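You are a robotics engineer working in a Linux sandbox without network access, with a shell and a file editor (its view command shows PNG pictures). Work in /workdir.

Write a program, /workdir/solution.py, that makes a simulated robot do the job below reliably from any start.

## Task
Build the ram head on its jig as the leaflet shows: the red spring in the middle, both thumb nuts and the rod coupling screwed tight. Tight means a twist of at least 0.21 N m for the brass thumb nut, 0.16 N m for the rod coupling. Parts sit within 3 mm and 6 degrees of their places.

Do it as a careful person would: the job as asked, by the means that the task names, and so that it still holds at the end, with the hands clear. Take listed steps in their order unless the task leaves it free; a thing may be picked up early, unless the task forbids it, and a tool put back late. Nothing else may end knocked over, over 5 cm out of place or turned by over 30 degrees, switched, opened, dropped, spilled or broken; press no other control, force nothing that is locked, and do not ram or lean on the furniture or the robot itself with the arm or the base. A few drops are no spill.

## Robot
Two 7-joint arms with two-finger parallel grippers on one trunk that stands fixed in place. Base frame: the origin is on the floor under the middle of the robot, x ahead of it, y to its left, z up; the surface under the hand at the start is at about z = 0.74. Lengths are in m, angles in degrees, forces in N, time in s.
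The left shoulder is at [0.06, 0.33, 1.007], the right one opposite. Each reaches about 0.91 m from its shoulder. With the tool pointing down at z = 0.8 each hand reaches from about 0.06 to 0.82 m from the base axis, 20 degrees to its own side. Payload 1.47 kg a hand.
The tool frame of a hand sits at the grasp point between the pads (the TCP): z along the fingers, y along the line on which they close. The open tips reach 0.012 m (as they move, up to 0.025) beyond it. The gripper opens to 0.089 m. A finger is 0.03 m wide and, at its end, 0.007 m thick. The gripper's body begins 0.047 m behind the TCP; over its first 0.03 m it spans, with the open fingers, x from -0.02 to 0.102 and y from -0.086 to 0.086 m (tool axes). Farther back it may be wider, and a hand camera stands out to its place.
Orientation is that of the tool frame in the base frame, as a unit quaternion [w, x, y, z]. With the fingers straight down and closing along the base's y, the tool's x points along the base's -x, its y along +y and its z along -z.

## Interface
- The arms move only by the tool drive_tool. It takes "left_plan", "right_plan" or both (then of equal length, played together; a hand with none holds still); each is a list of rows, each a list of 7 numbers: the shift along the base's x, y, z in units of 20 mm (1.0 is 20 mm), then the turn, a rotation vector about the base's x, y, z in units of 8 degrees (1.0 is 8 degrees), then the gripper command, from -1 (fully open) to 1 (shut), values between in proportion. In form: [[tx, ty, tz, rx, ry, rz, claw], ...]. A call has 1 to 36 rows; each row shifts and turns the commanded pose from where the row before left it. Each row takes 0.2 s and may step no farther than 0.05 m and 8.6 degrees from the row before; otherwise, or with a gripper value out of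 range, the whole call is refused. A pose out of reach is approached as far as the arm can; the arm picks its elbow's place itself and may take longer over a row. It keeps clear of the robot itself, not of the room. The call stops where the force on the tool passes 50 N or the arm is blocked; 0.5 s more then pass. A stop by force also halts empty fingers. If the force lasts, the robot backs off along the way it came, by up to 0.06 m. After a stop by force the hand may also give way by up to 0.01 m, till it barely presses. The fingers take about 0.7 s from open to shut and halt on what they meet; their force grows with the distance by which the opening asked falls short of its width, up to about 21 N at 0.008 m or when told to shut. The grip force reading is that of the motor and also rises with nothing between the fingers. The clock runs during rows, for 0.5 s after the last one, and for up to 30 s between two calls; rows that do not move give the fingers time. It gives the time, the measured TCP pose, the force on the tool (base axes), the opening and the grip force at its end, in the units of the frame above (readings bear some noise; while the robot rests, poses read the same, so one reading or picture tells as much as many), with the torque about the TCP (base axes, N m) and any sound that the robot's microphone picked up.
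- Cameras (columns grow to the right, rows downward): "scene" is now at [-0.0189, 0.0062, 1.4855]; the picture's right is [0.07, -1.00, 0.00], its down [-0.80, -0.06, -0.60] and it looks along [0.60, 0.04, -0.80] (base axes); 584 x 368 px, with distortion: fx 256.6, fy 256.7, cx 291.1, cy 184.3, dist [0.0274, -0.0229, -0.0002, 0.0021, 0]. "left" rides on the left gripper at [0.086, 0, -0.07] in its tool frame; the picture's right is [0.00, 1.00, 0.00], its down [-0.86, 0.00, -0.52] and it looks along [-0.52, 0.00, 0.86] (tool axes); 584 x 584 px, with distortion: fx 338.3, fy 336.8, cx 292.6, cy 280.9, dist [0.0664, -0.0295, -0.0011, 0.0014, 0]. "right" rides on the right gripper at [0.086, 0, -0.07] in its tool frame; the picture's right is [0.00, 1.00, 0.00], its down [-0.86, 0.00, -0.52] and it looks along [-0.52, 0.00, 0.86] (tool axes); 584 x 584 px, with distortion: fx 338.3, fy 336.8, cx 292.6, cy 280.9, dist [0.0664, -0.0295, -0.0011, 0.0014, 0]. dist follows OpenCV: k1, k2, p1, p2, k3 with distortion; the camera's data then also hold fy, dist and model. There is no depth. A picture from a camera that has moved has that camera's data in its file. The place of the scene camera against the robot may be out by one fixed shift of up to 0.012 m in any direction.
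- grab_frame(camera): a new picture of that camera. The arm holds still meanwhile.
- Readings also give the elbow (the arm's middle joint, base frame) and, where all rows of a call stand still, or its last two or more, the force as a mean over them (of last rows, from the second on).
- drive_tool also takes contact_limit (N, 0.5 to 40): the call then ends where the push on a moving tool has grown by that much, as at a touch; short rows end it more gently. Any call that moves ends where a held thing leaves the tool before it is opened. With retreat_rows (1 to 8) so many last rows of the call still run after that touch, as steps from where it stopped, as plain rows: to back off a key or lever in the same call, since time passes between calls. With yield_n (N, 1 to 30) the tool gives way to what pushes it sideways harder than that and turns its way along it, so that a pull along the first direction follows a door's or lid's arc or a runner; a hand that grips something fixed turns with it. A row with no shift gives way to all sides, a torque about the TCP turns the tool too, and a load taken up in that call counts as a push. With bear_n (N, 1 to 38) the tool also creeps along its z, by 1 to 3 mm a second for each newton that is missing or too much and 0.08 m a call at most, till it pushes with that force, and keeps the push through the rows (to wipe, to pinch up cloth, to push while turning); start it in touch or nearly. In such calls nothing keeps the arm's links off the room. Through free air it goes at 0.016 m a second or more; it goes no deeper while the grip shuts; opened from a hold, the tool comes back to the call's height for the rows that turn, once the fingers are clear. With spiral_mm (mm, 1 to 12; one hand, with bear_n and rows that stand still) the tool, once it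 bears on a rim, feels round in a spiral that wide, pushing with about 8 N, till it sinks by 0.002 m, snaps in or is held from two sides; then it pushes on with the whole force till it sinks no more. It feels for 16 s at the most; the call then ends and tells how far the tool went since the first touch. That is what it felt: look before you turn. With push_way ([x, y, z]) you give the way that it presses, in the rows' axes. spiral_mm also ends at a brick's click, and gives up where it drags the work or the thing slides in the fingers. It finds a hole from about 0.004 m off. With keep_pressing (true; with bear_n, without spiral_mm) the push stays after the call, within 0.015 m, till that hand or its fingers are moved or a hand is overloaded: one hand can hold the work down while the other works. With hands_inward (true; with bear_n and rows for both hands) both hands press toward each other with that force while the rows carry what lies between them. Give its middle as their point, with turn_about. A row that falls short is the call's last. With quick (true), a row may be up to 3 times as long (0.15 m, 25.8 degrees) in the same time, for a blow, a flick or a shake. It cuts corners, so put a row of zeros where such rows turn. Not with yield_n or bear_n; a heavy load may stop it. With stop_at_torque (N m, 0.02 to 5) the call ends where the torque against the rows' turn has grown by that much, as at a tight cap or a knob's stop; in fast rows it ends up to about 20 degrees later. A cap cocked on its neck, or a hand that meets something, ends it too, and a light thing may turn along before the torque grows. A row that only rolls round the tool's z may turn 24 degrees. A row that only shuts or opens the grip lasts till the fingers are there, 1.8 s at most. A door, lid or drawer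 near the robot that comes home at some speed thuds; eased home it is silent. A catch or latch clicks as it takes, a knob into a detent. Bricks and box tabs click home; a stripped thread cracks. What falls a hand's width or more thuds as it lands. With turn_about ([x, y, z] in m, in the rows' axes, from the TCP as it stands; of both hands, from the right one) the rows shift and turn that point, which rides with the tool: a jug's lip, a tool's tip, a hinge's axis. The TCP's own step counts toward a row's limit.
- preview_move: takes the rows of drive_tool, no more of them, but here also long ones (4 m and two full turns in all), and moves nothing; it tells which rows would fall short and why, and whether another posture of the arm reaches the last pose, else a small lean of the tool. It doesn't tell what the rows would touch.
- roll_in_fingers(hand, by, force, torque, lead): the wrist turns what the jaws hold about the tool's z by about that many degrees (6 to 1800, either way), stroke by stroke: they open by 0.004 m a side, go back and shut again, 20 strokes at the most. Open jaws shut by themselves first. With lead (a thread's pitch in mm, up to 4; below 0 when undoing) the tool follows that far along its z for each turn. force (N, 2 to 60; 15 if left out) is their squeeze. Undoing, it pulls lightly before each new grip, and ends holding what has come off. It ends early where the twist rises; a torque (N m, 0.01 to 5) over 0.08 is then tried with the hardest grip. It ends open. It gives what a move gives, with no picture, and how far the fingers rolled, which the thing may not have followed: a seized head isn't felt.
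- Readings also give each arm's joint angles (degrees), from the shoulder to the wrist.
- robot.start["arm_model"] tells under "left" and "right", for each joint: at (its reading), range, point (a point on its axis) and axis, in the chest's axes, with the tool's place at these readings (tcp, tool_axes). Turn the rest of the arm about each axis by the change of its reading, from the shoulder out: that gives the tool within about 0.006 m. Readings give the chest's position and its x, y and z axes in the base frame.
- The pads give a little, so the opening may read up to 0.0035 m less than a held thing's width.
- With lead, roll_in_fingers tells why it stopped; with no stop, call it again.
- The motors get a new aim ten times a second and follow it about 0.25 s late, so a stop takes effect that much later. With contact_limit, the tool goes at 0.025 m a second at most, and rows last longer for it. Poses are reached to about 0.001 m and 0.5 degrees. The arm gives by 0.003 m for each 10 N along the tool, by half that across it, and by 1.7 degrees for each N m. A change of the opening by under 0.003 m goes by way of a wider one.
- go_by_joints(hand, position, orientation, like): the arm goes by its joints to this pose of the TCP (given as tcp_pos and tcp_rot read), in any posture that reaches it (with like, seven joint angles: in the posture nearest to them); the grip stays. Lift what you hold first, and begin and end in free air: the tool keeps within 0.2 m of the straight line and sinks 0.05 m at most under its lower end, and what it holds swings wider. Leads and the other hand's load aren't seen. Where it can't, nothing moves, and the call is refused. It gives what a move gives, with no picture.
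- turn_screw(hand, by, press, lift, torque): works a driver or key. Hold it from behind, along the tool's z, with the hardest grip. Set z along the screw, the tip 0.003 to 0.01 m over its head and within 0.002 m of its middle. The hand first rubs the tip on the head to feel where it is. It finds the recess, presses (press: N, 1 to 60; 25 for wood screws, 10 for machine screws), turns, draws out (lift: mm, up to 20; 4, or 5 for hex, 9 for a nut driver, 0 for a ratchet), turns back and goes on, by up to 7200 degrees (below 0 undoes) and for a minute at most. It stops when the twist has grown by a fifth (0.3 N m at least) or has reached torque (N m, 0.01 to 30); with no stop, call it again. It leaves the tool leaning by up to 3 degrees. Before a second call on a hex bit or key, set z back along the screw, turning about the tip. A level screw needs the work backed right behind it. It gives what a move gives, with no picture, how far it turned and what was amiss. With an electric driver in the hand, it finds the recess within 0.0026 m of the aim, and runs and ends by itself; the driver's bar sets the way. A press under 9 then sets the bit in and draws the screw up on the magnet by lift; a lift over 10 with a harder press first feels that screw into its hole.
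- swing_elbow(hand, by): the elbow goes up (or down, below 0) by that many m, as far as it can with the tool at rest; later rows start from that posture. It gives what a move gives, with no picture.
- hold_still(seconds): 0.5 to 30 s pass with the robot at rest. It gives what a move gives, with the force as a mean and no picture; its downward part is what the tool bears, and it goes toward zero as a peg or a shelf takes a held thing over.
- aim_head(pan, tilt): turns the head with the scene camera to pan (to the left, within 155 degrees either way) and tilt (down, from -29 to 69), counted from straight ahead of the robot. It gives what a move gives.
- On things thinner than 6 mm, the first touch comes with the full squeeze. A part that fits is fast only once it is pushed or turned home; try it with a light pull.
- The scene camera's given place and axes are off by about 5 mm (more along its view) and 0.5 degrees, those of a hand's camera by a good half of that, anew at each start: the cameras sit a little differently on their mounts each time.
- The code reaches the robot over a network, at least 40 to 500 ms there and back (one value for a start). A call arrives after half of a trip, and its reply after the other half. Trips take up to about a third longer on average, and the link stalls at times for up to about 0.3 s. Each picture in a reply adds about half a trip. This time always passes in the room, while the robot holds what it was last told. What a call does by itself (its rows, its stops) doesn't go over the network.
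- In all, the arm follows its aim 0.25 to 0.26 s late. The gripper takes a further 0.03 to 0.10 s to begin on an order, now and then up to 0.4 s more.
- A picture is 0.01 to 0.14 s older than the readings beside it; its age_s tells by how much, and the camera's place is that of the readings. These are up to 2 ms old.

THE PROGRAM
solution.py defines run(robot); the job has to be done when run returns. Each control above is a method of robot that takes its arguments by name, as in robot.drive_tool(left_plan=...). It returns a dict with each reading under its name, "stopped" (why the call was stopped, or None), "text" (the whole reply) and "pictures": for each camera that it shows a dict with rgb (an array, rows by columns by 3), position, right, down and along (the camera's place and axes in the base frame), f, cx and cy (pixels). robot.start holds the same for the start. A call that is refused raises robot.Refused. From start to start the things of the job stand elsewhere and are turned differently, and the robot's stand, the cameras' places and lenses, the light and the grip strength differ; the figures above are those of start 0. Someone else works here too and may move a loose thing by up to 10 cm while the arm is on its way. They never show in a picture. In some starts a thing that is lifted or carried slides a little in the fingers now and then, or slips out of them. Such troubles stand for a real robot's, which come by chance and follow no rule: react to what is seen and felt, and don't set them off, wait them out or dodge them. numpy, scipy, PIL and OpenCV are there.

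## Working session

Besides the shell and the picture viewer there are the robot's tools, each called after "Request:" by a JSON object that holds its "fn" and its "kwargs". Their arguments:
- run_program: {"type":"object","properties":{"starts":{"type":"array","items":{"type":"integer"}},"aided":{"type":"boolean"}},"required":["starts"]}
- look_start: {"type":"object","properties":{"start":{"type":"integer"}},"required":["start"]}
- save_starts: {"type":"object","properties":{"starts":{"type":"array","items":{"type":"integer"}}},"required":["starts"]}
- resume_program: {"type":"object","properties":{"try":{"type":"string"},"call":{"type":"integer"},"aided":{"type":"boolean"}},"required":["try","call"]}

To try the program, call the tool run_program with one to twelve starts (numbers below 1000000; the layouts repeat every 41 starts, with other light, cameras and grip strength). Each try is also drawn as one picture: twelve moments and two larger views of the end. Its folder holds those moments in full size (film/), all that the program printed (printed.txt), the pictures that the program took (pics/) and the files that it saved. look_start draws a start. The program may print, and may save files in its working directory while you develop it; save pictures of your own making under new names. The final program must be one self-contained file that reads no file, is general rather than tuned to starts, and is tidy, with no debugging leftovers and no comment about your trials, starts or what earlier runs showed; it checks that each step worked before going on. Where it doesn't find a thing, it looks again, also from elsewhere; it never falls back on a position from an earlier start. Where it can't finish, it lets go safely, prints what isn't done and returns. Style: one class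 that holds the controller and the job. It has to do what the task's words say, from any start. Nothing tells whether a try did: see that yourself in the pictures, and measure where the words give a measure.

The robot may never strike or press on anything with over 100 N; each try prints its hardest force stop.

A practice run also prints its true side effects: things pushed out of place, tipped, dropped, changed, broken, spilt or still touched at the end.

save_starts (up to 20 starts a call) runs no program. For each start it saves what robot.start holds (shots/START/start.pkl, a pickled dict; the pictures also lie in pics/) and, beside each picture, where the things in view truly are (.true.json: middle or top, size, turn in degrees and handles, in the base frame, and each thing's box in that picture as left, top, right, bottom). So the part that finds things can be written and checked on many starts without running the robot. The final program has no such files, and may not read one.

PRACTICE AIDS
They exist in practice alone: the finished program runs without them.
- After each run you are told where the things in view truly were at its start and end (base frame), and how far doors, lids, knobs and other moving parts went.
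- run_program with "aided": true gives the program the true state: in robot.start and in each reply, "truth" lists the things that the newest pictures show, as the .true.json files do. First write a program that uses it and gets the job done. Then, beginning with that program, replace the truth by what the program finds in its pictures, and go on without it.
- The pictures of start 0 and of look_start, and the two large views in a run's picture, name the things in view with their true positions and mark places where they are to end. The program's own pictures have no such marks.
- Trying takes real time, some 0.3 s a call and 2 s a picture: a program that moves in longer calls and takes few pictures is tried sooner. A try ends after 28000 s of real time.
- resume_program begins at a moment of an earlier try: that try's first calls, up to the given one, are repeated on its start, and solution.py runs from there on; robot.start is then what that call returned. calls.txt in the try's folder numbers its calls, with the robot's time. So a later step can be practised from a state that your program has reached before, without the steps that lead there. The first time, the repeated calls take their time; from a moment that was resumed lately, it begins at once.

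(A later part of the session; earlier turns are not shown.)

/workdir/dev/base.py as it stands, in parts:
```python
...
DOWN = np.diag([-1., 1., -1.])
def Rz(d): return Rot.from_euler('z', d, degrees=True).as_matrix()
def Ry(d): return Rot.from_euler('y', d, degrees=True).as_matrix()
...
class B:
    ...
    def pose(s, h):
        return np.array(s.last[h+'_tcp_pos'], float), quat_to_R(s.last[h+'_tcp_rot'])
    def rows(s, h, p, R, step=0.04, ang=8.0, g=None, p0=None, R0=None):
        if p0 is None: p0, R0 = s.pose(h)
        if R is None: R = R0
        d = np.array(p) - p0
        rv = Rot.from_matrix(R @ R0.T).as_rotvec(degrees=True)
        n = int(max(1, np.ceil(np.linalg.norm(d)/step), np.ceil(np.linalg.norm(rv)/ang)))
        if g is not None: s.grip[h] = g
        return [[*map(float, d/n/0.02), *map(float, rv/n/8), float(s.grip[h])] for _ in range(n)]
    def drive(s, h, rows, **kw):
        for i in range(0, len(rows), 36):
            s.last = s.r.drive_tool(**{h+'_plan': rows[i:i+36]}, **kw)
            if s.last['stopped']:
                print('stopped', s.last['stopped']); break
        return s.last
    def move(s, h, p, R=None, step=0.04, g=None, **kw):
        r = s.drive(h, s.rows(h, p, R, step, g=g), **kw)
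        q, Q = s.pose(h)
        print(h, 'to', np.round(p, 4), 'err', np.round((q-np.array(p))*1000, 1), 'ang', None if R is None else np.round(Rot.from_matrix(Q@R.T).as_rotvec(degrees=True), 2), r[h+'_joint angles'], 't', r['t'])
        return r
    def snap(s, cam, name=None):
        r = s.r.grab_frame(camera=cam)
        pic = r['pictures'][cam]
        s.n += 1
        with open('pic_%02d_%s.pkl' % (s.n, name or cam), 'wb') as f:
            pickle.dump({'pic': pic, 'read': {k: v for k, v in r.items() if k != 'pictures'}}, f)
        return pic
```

View /workdir/pics/l005.png

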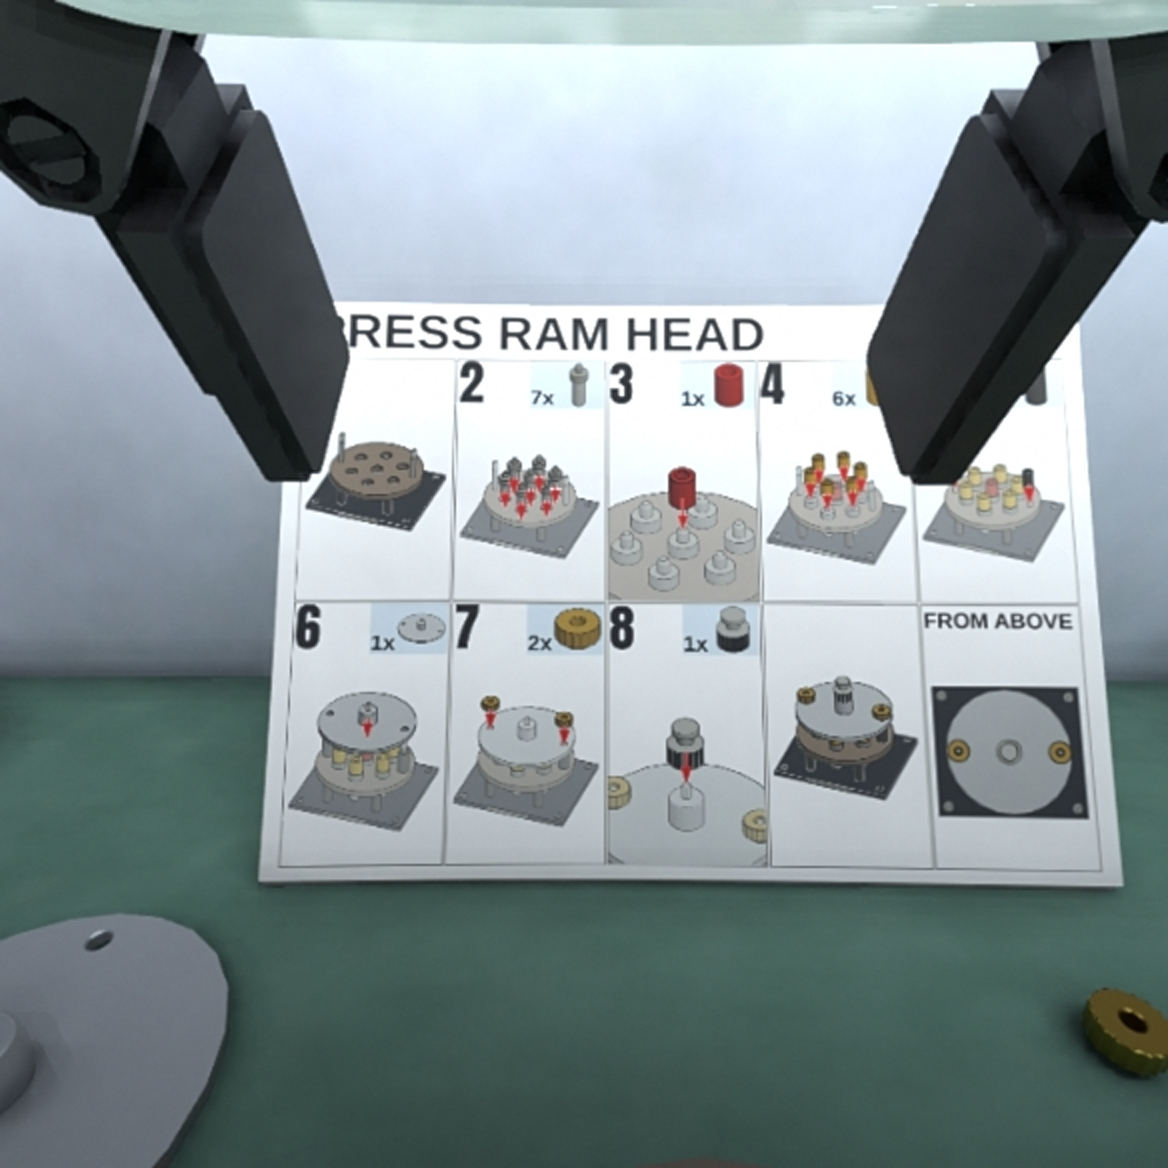

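View /workdir/pics/l009.png

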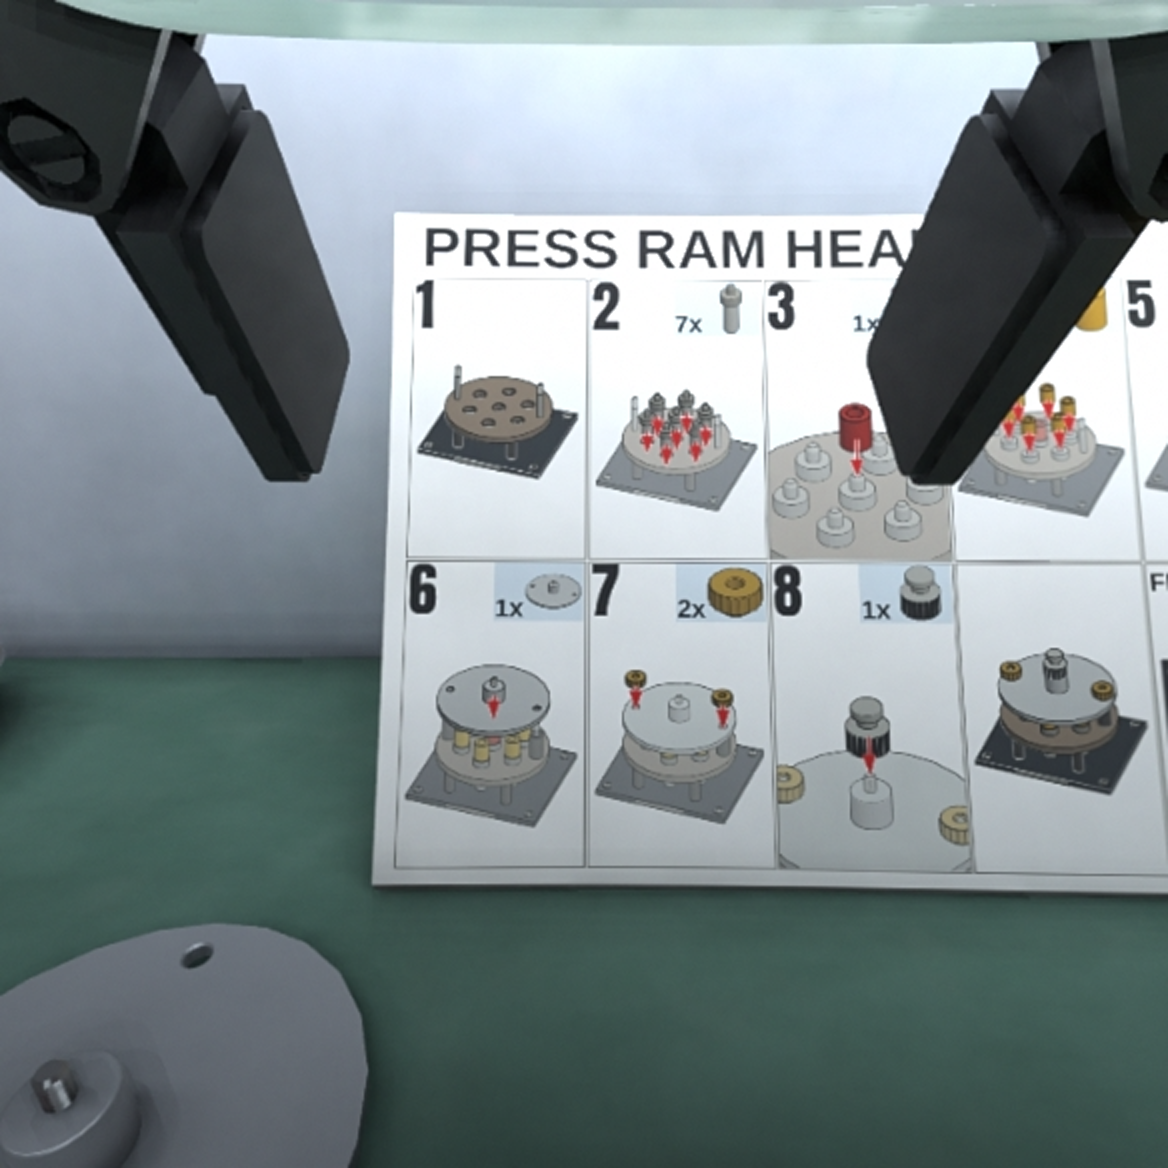

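View /workdir/pics/l007.png

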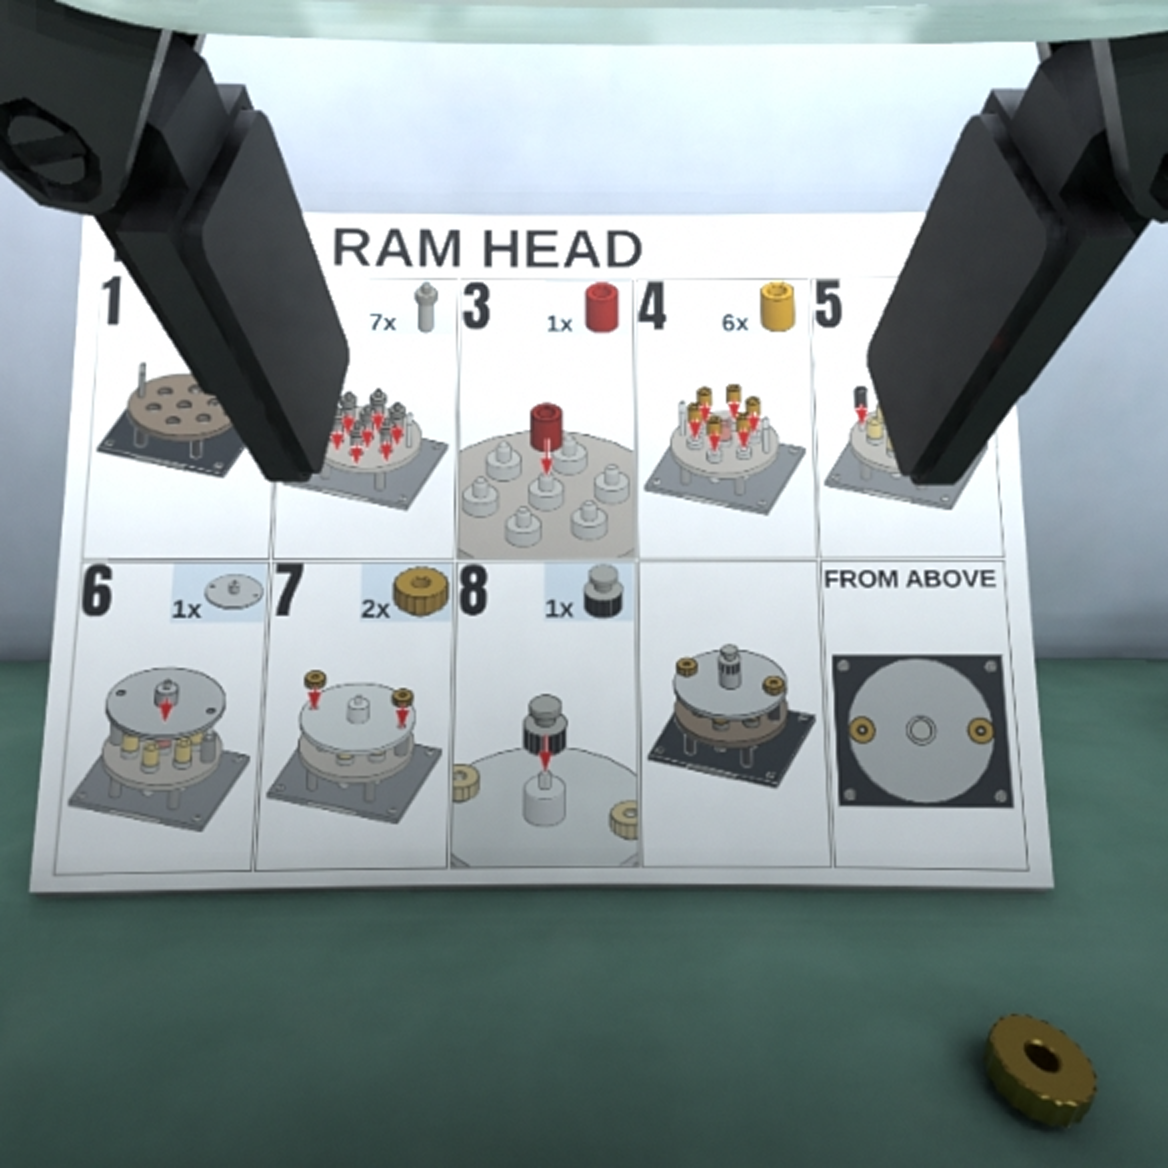

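```bash
cd /workdir; python3 -c "
import cv2
for n in ['012','014','017','019','022']:
    im=cv2.imread('runs/003_start0/pics/%s_right.png'%n)
    im=cv2.rotate(im,cv2.ROTATE_180)
    cv2.imwrite('pics/l%s.png'%n,cv2.resize(im,None,fx=2,fy=2,interpolation=cv2.INTER_CUBIC))
"
```

```text
(no output)
```

View /workdir/pics/l014.png

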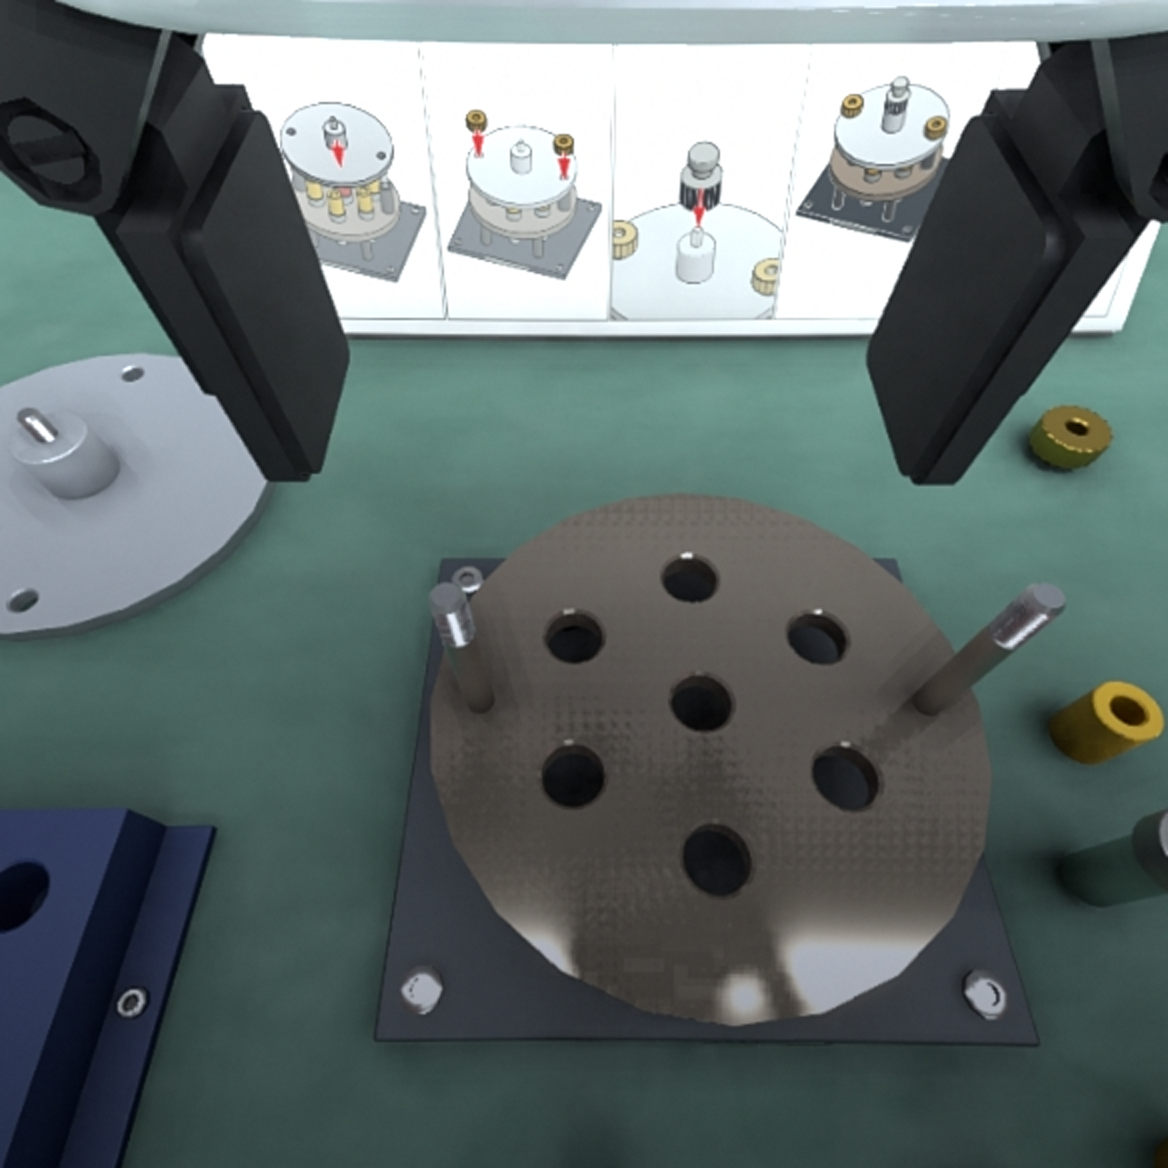

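View /workdir/pics/l017.png

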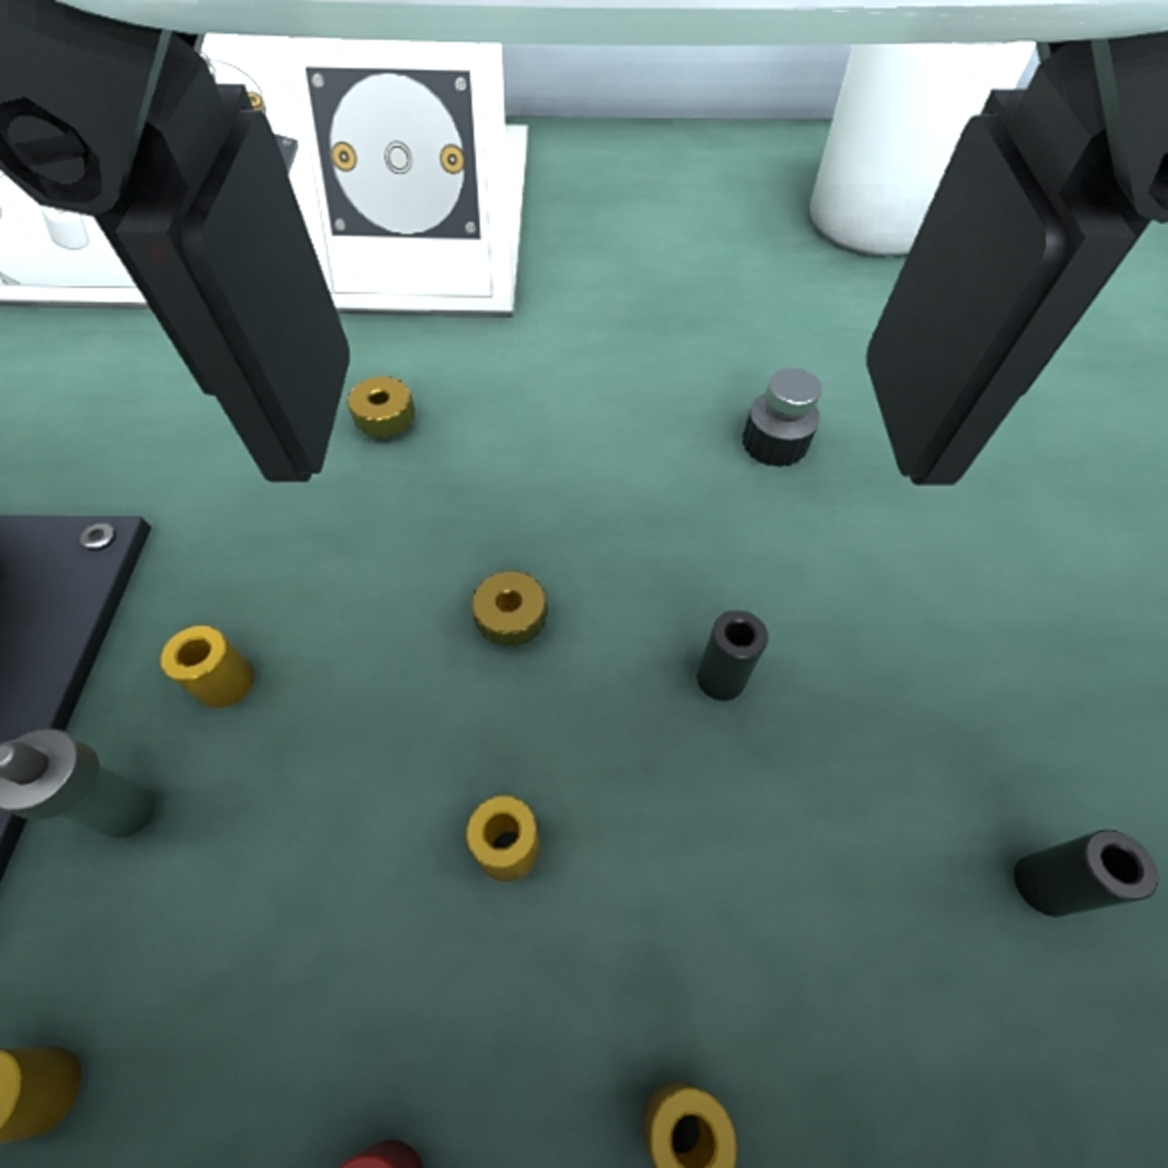

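View /workdir/pics/l019.png

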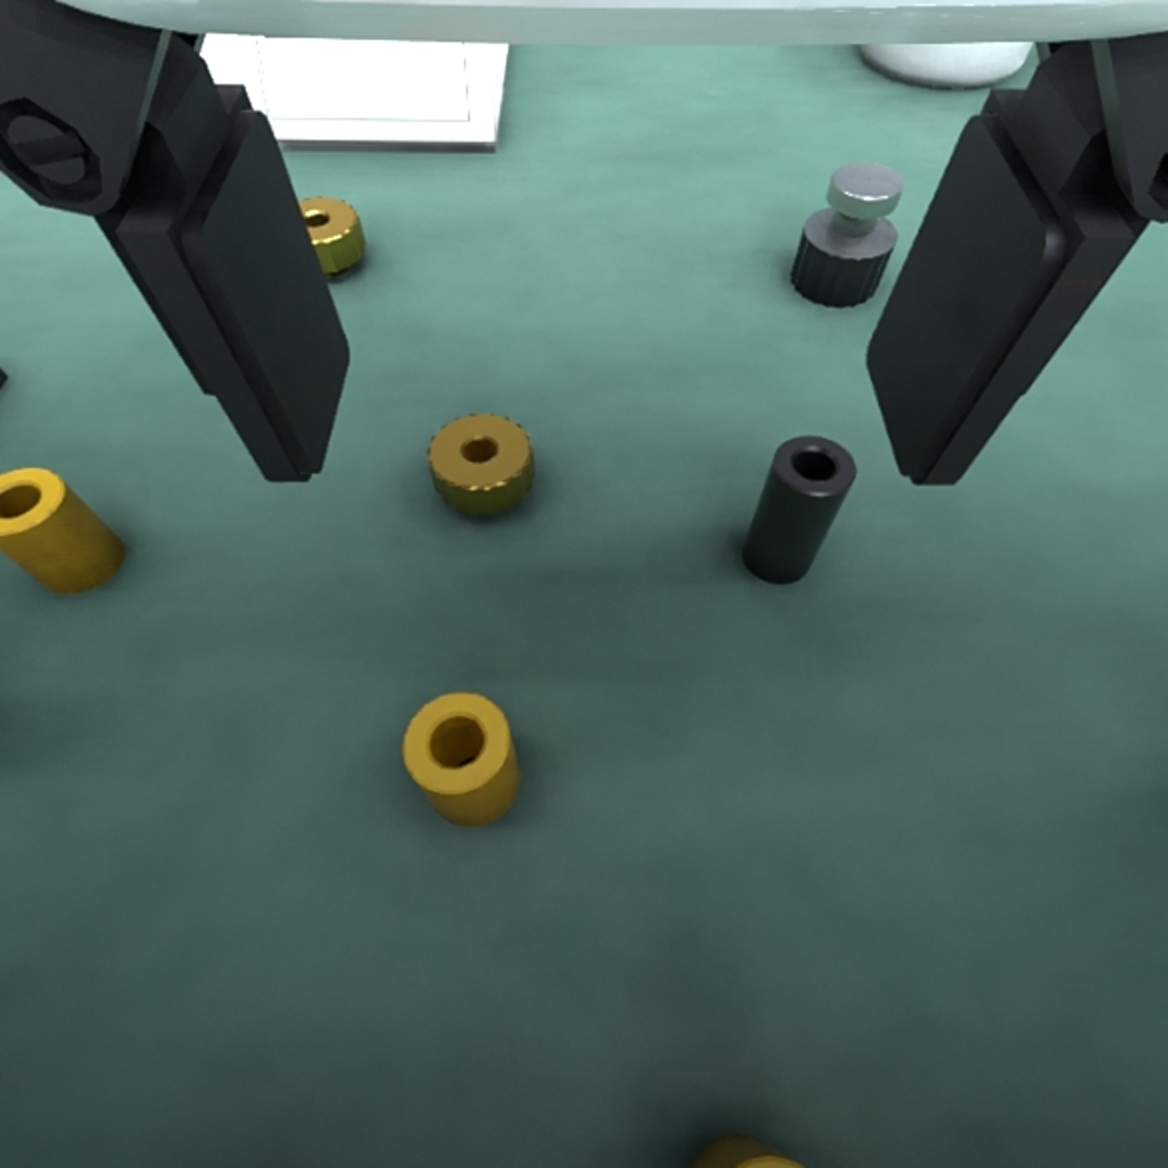

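View /workdir/pics/l012.png

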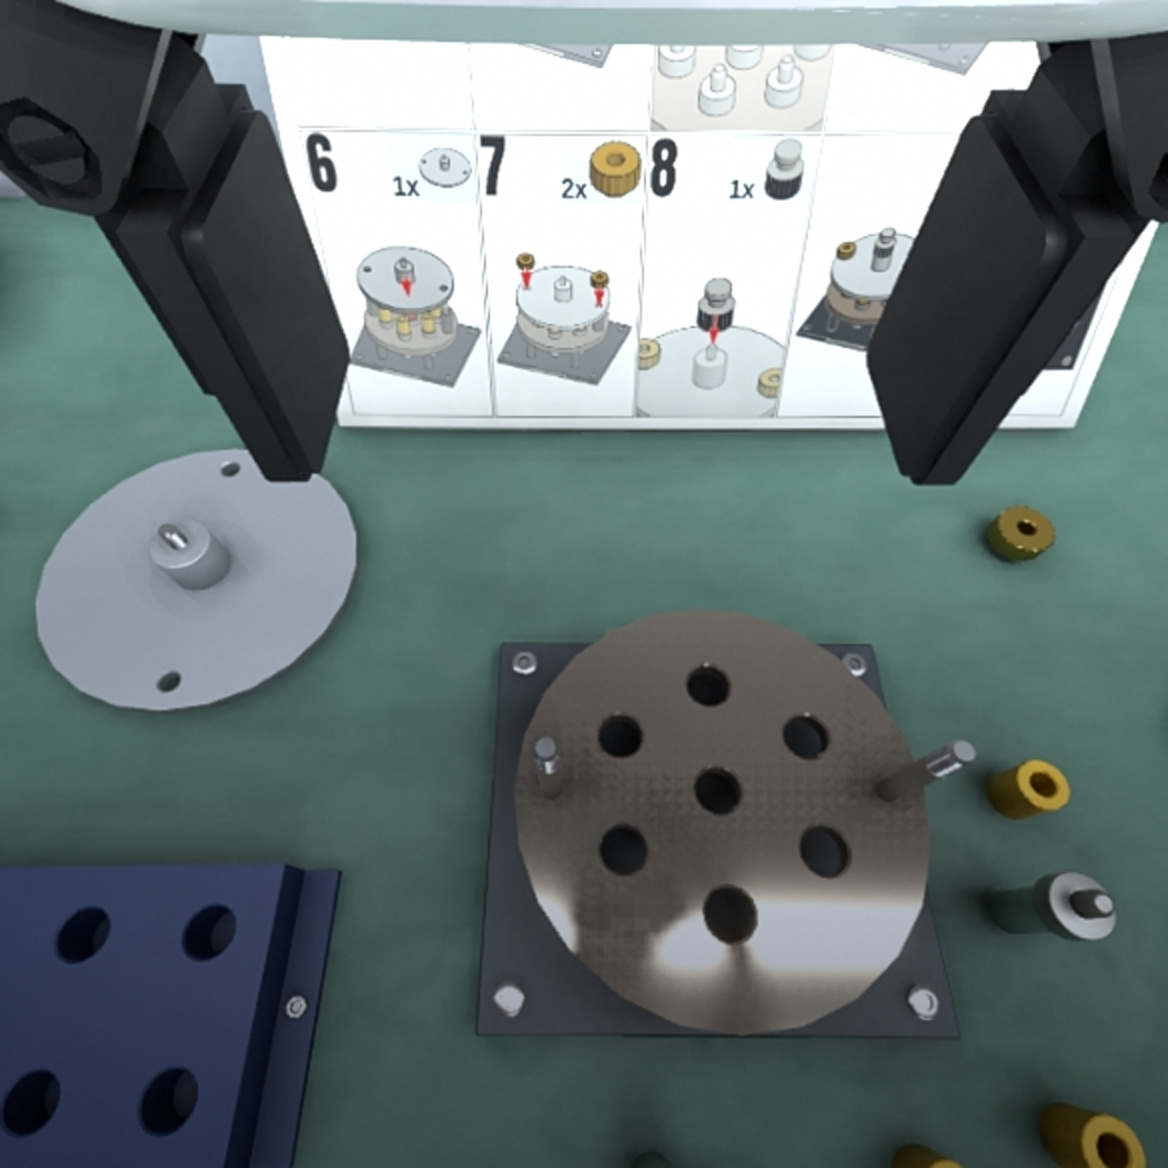

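```bash
cd /workdir; python3 -c "
import cv2, numpy as np, pickle
ims=[]
for s in range(20):
    d=pickle.load(open('shots/%d/start.pkl'%s,'rb'))
    im=d['pictures']['scene']['rgb'][:,:,::-1][60:300,120:480].copy()
    im=cv2.resize(im,None,fx=1.4,fy=1.4,interpolation=cv2.INTER_CUBIC)
    cv2.putText(im,str(s),(5,20),0,0.7,(0,255,255),2)
    ims.append(im)
cv2.imwrite('pics/m1.png',np.vstack([np.hstack(ims[i*3:i*3+3]) for i in range(3)]))
ims.append(ims[0])
cv2.imwrite('pics/m2.png',np.vstack([np.hstack(ims[9+i*3:9+i*3+3]) for i in range(4)]))
"
python3 - <<'EOF'
import json,collections,pickle
import numpy as np
allp=collections.defaultdict(list)
for s in range(20):
    th=json.load(open('/workdir/shots/%d/pics/000_scene.true.json'%s))['things']
    c=collections.Counter(t['name'] for t in th)
    d=pickle.load(open('/workdir/shots/%d/start.pkl'%s,'rb'))
    print(s,dict(c), set(t['tilt'] for t in th), set(tuple(t['foot_top_z']) for t in th), d['chest position'], d['left_tcp_pos'], d['right_tcp_pos'])
    for t in th: allp[t['name']].append(t['centre']+[t['yaw']])
for k,v in allp.items():
    v=np.array(v); print(k,v.min(0),v.max(0))
print(allp['ram back plate'])
EOF
```

```text
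0 {'ram punch': 7, 'red spring': 1, 'yellow spring': 6, 'ram back plate': 1, 'spacer sleeve': 1} {0} {(0.74, 0.776), (0.74, 0.781), (0.74, 0.8), (0.74, 0.765)} [0.0, 0.0002, 1.007] [0.385, 0.2569, 1.1004] [0.3887, -0.047, 1.0905]
1 {'ram punch': 7, 'red spring': 1, 'yellow spring': 6, 'ram back plate': 1, 'spacer sleeve': 1} {0} {(0.74, 0.776), (0.74, 0.781), (0.74, 0.8), (0.74, 0.765)} [-0.0001, 0.0, 1.0071] [0.4489, 0.212, 1.0326] [0.4264, -0.1802, 1.0629]
2 {'ram punch': 7, 'red spring': 1, 'yellow spring': 6, 'ram back plate': 1, 'spacer sleeve': 1} {0, 85} {(0.74, 0.781), (0.74, 0.765), (0.744, 0.804), (0.74, 0.776), (0.735, 0.765), (0.74, 0.8)} [0.0001, 0.0, 1.007] [0.3864, 0.2546, 1.1071] [0.3713, -0.1242, 1.1317]
3 {'ram punch': 7, 'red spring': 1, 'yellow spring': 6, 'ram back plate': 1, 'spacer sleeve': 1} {0} {(0.74, 0.776), (0.74, 0.781), (0.74, 0.8), (0.74, 0.765)} [0.0, -0.0, 1.0072] [0.3887, 0.2513, 1.0478] [0.3743, -0.1151, 1.1097]
4 {'ram punch': 7, 'red spring': 1, 'yellow spring': 6, 'ram back plate': 1, 'spacer sleeve': 1} {0} {(0.74, 0.776), (0.74, 0.781), (0.74, 0.8), (0.74, 0.765)} [0.0001, 0.0001, 1.007] [0.3619, 0.1491, 1.0917] [0.4169, -0.201, 1.0407]
5 {'ram punch': 7, 'red spring': 1, 'yellow spring': 6, 'ram back plate': 1, 'spacer sleeve': 1} {0} {(0.74, 0.781), (0.74, 0.765), (0.744, 0.804), (0.74, 0.776), (0.74, 0.8)} [0.0, -0.0002, 1.0069] [0.3957, 0.2398, 1.09] [0.3904, -0.0313, 1.0921]
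6 {'ram punch': 7, 'red spring': 1, 'yellow spring': 6, 'ram back plate': 1, 'spacer sleeve': 1} {0} {(0.74, 0.776), (0.74, 0.781), (0.74, 0.8), (0.74, 0.765)} [0.0001, -0.0001, 1.0068] [0.3945, 0.2423, 1.1001] [0.3826, -0.0829, 1.1132]
7 {'ram punch': 7, 'red spring': 1, 'yellow spring': 6, 'ram back plate': 1, 'spacer sleeve': 1} {0} {(0.74, 0.776), (0.74, 0.781), (0.74, 0.8), (0.74, 0.765)} [-0.0, 0.0, 1.0069] [0.3566, 0.1619, 1.1173] [0.4298, -0.1719, 1.0637]
8 {'ram punch': 7, 'red spring': 1, 'yellow spring': 6, 'ram back plate': 1, 'spacer sleeve': 1} {0} {(0.74, 0.776), (0.74, 0.781), (0.74, 0.8), (0.74, 0.765)} [-0.0001, -0.0001, 1.0069] [0.43, 0.1717, 1.0761] [0.3504, -0.1752, 1.1178]
9 {'ram punch': 7, 'red spring': 1, 'yellow spring': 6, 'ram back plate': 1, 'spacer sleeve': 1} {0} {(0.74, 0.776), (0.74, 0.781), (0.74, 0.8), (0.74, 0.765)} [0.0001, -0.0001, 1.0069] [0.4225, 0.3267, 1.0445] [0.3741, -0.1155, 1.1057]
10 {'ram punch': 7, 'red spring': 1, 'yellow spring': 6, 'ram back plate': 1, 'spacer sleeve': 1} {0} {(0.74, 0.776), (0.74, 0.781), (0.74, 0.8), (0.74, 0.765)} [0.0, -0.0002, 1.007] [0.4232, 0.1872, 1.0433] [0.4252, -0.1832, 1.0606]
11 {'ram punch': 7, 'red spring': 1, 'yellow spring': 6, 'ram back plate': 1, 'spacer sleeve': 1} {0} {(0.74, 0.776), (0.74, 0.781), (0.74, 0.8), (0.74, 0.765)} [-0.0001, -0.0001, 1.0071] [0.4428, 0.1343, 1.0613] [0.4186, -0.1974, 1.03]
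12 {'ram punch': 7, 'red spring': 1, 'yellow spring': 6, 'ram back plate': 1, 'spacer sleeve': 1} {0} {(0.74, 0.776), (0.74, 0.781), (0.74, 0.8), (0.74, 0.765)} [-0.0, -0.0001, 1.0071] [0.3797, 0.0957, 1.0686] [0.3536, -0.1683, 1.0931]
13 {'ram punch': 7, 'red spring': 1, 'yellow spring': 6, 'ram back plate': 1, 'spacer sleeve': 1} {0} {(0.74, 0.776), (0.74, 0.781), (0.74, 0.8), (0.74, 0.765)} [-0.0001, -0.0, 1.0071] [0.3496, 0.1764, 1.0965] [0.421, -0.192, 1.0775]
14 {'ram punch': 7, 'red spring': 1, 'yellow spring': 6, 'ram back plate': 1, 'spacer sleeve': 1} {0, 85} {(0.74, 0.781), (0.74, 0.765), (0.74, 0.776), (0.735, 0.765), (0.74, 0.8)} [-0.0002, 0.0, 1.007] [0.3689, 0.1312, 1.0982] [0.4134, -0.208, 1.0471]
15 {'ram punch': 7, 'red spring': 1, 'yellow spring': 6, 'ram back plate': 1, 'spacer sleeve': 1} {0, 85} {(0.74, 0.781), (0.74, 0.765), (0.732, 0.768), (0.74, 0.776), (0.74, 0.8)} [-0.0, -0.0, 1.0069] [0.3804, 0.3137, 1.0603] [0.3901, -0.0359, 1.0721]
16 {'ram punch': 7, 'red spring': 1, 'yellow spring': 6, 'ram back plate': 1, 'spacer sleeve': 1} {0} {(0.74, 0.776), (0.74, 0.781), (0.74, 0.8), (0.74, 0.765)} [0.0, -0.0001, 1.0069] [0.4067, 0.3461, 1.0583] [0.4621, -0.0227, 1.0874]
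17 {'ram punch': 7, 'red spring': 1, 'yellow spring': 6, 'ram back plate': 1, 'spacer sleeve': 1} {0} {(0.74, 0.776), (0.74, 0.781), (0.74, 0.8), (0.74, 0.765)} [-0.0001, 0.0, 1.0069] [0.433, 0.1633, 1.0609] [0.3785, -0.0996, 1.0888]
18 {'ram punch': 7, 'red spring': 1, 'yellow spring': 6, 'ram back plate': 1, 'spacer sleeve': 1} {0, 85} {(0.74, 0.781), (0.74, 0.765), (0.732, 0.768), (0.74, 0.776), (0.74, 0.8)} [0.0001, -0.0, 1.0069] [0.3683, 0.2802, 1.0956] [0.3772, -0.1052, 1.1096]
19 {'ram punch': 7, 'red spring': 1, 'yellow spring': 6, 'ram back plate': 1, 'spacer sleeve': 1} {0} {(0.74, 0.776), (0.74, 0.781), (0.74, 0.8), (0.74, 0.765)} [0.0, 0.0, 1.007] [0.4169, 0.201, 1.0408] [0.3644, -0.1431, 1.0871]
ram punch [   0.341   -0.189    0.75  -180.   ] [  0.845   0.546   0.774 177.   ]
red spring [   0.383   -0.506    0.752 -173.   ] [ 6.44e-01 -1.18e-01  7.52e-01  1.46e+02]
yellow spring [   0.374   -0.549    0.752 -168.   ] [7.96e-01 9.00e-03 7.52e-01 1.76e+02]
ram back plate [ 6.90e-01  8.70e-02  7.60e-01 -1.79e+02] [  0.87    0.406   0.76  177.   ]
spacer sleeve [   0.401   -0.445    0.758 -174.   ] [7.90e-01 1.73e-01 7.58e-01 1.78e+02]
[[0.732, 0.213, 0.76, -179.0], [0.719, 0.192, 0.76, -101.0], [0.818, 0.275, 0.76, -79.0], [0.732, 0.292, 0.76, -104.0], [0.87, 0.239, 0.76, -88.0], [0.75, 0.237, 0.76, -140.0], [0.696, 0.406, 0.76, -1.0], [0.793, 0.166, 0.76, -171.0], [0.774, 0.127, 0.76, 78.0], [0.72, 0.16, 0.76, -88.0], [0.804, 0.337, 0.76, 88.0], [0.753, 0.094, 0.76, -93.0], [0.69, 0.181, 0.76, -4.0], [0.736, 0.167, 0.76, 177.0], [0.724, 0.347, 0.76, 156.0], [0.698, 0.143, 0.76, 166.0], [0.721, 0.24, 0.76, -68.0], [0.769, 0.246, 0.76, 89.0], [0.714, 0.087, 0.76, -90.0], [0.694, 0.186, 0.76, -88.0]]
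```

View /workdir/pics/m1.png

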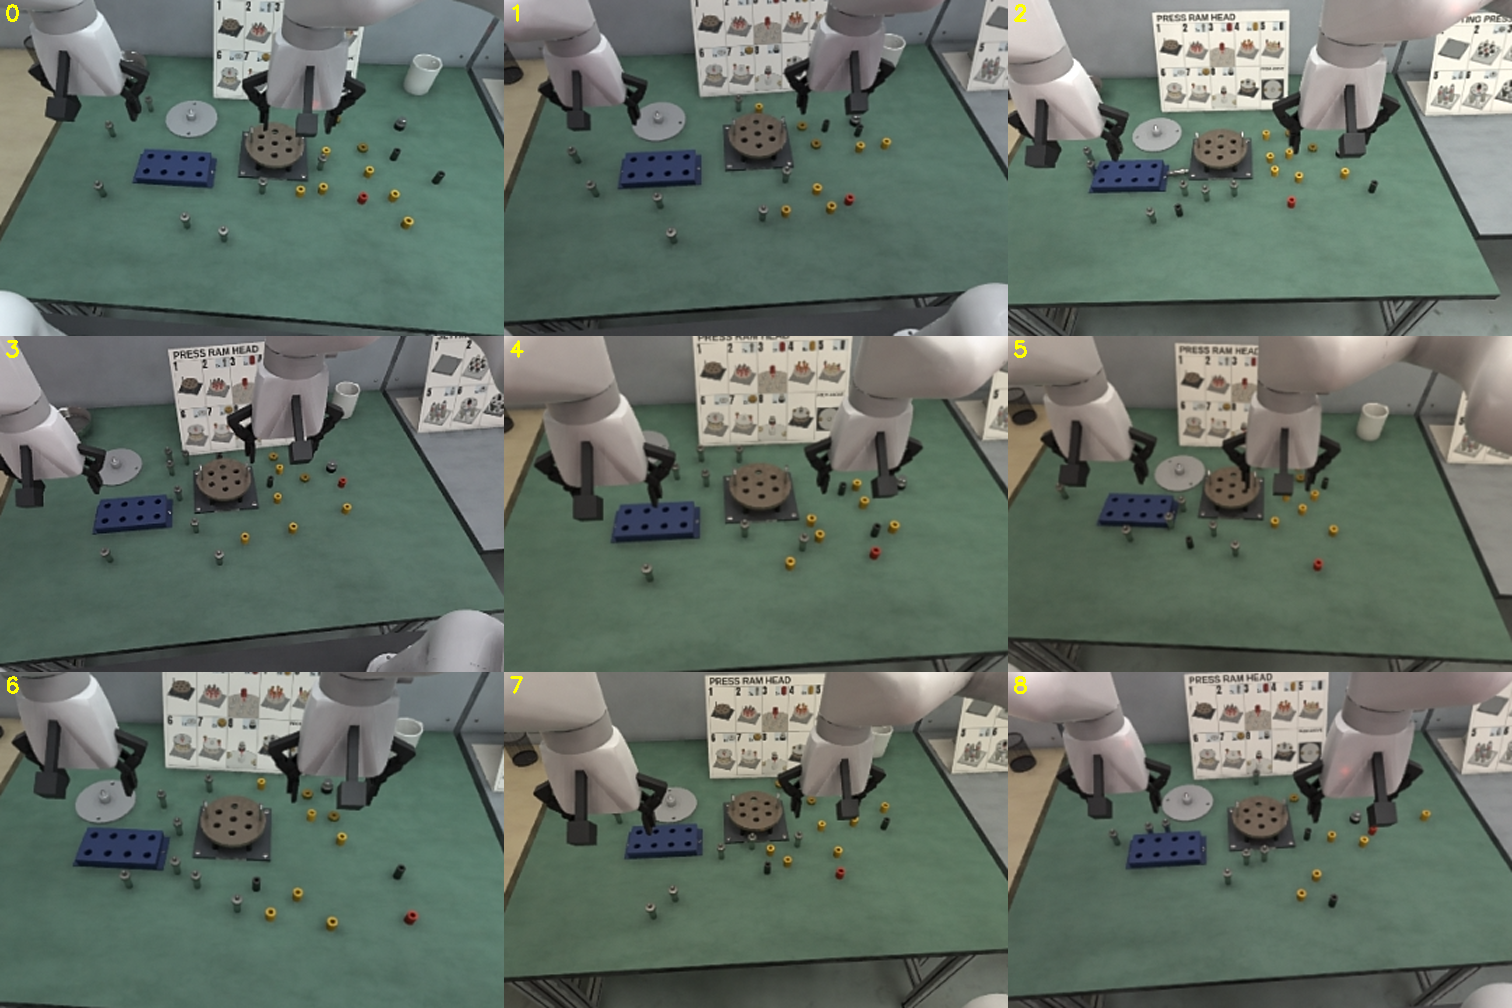

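View /workdir/pics/m2.png

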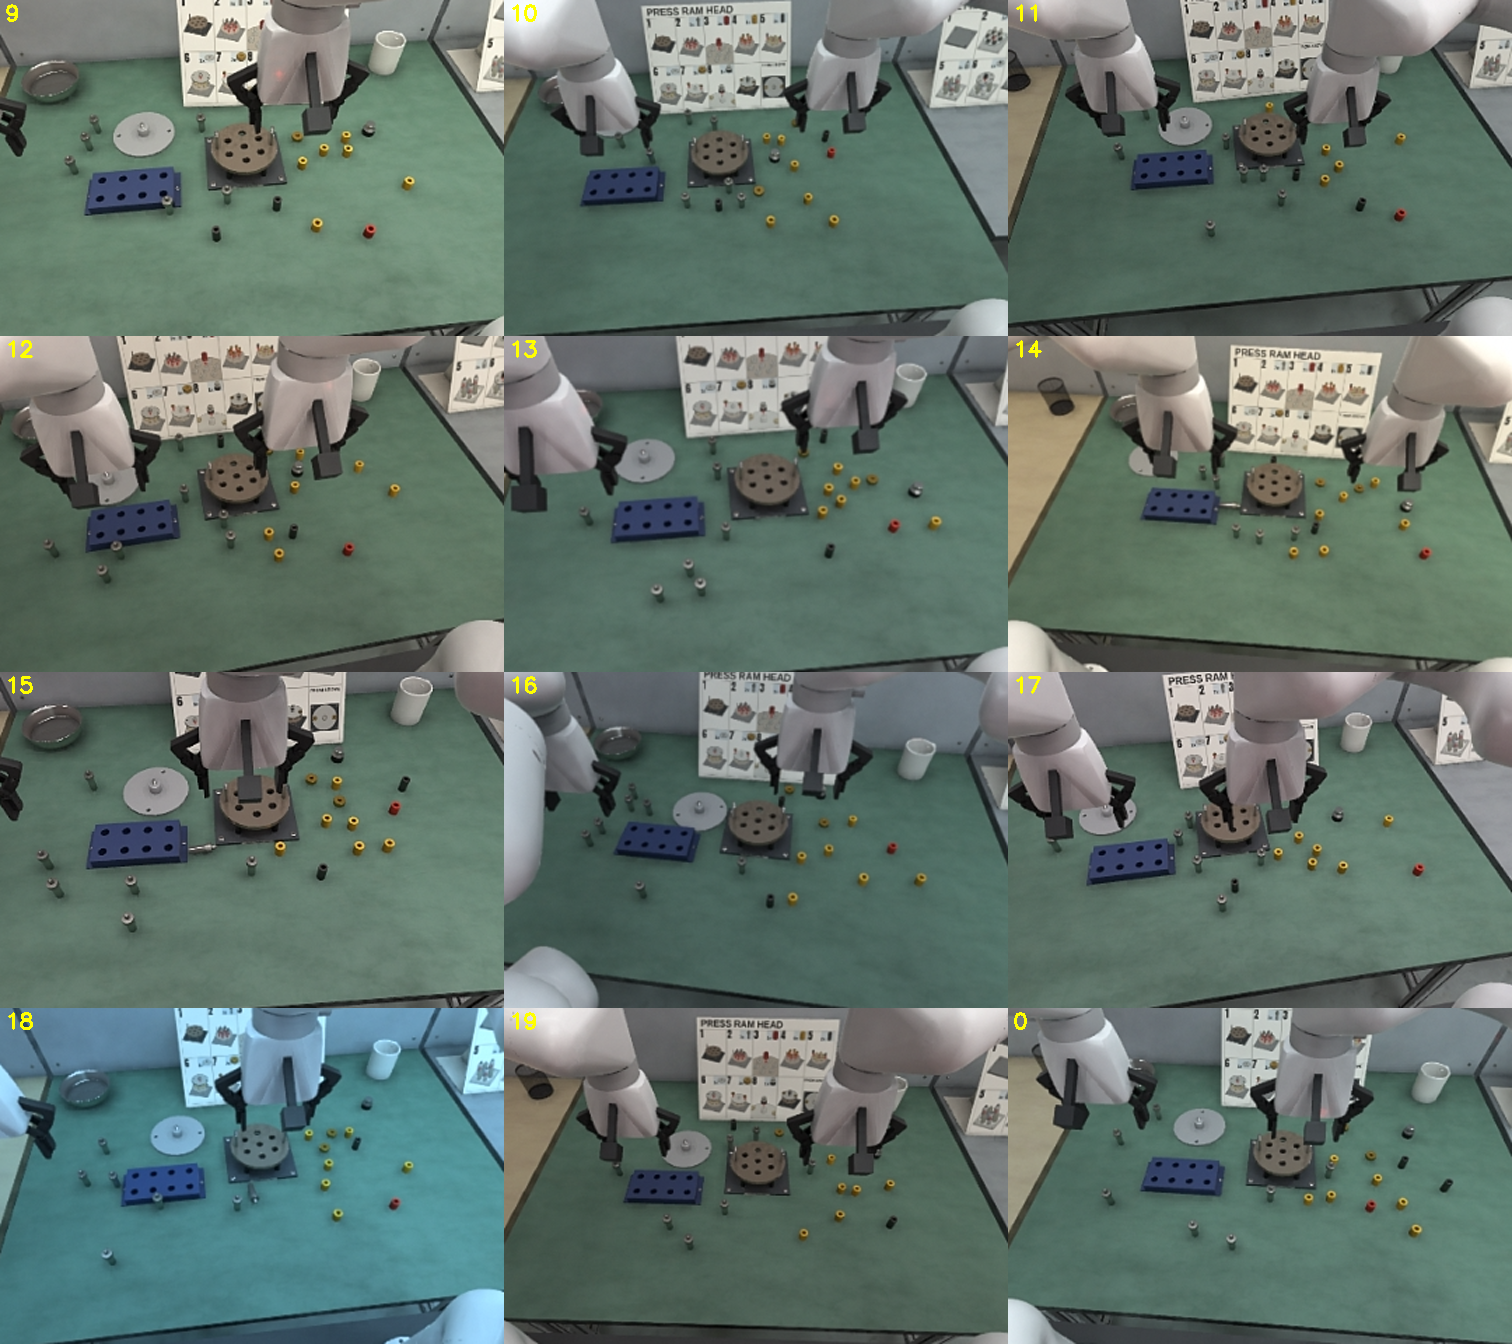

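```bash
cd /workdir; cat > dev/ex2.py <<'EOF'
def run(robot):
    b = B(robot)
    J = np.array([0.623, -0.03, 0.79])
    b.move('left', [0.35, 0.4, 1.05], Rz(30) @ DOWN)
    h = 'right'
    def view(h, target, yaw, tilt, d, back=0.0):
        R = Rz(yaw) @ Ry(tilt) @ DOWN
        al = R @ np.array([-0.42, 0, 0.907])
        cam = np.array(target) - al * d
        p = cam - R @ np.array([0.086, 0, -0.07])
        b.move(h, p, R); b.drive(h, b.rows(h, b.pose(h)[0], None)); b.snap(h)
    for yaw, tilt, d in [(0,0,0.28),(0,0,0.2),(-45,0,0.2),(-90,0,0.2),(-135,15,0.2),(-160,30,0.2),(-160,30,0.28),(-90,0,0.24),(0,-25,0.26),(0,-45,0.3)]:
        view(h, J, yaw, tilt, d)
    b.move(h, [0.45, -0.2, 1.0], Rz(-10) @ DOWN)
    P = [0.6, -0.3, 0.75]
    for yaw, tilt, d in [(-10,0,0.22),(-60,0,0.22),(-120,0,0.22),(-180,20,0.22)]:
        view(h, P, yaw, tilt, d)
    view(h, [0.73,-0.35,0.75], -180, 30, 0.17)
    view(h, [0.73,-0.18,0.75], -170, 30, 0.17)
    b.move(h, [0.45, -0.35, 1.0], Rz(-90) @ DOWN)
    h = 'left'
    for yaw, tilt, d in [(0,0,0.28),(0,0,0.2),(45,0,0.2),(90,0,0.2),(135,15,0.2),(160,30,0.2),(160,30,0.28),(90,0,0.24),(0,-25,0.26)]:
        view(h, J, yaw, tilt, d)
    P = [0.732, 0.213, 0.75]
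    for yaw, tilt, d in [(10,0,0.22),(70,0,0.22),(130,15,0.22),(180,30,0.22)]:
        view(h, P, yaw, tilt, d)
    P = [0.45, 0.39, 0.77]
    for yaw, tilt, d in [(180,0,0.16),(90,0,0.16),(20,0,0.16),(20,-25,0.22)]:
        view(h, P, yaw, tilt, d)
    # look at the other hand
    b.move('left', [0.42, 0.22, 1.0], Rz(20) @ DOWN)
    b.move('right', [0.5, -0.1, 1.0], Rz(-90) @ DOWN)
    b.move('left', [0.5, 0.1, 1.05], Rz(-90) @ Ry(-50) @ DOWN)
    b.snap('left'); b.snap('scene')
EOF
cat dev/base.py dev/ex2.py > solution.py
```

```text
(no output)
```

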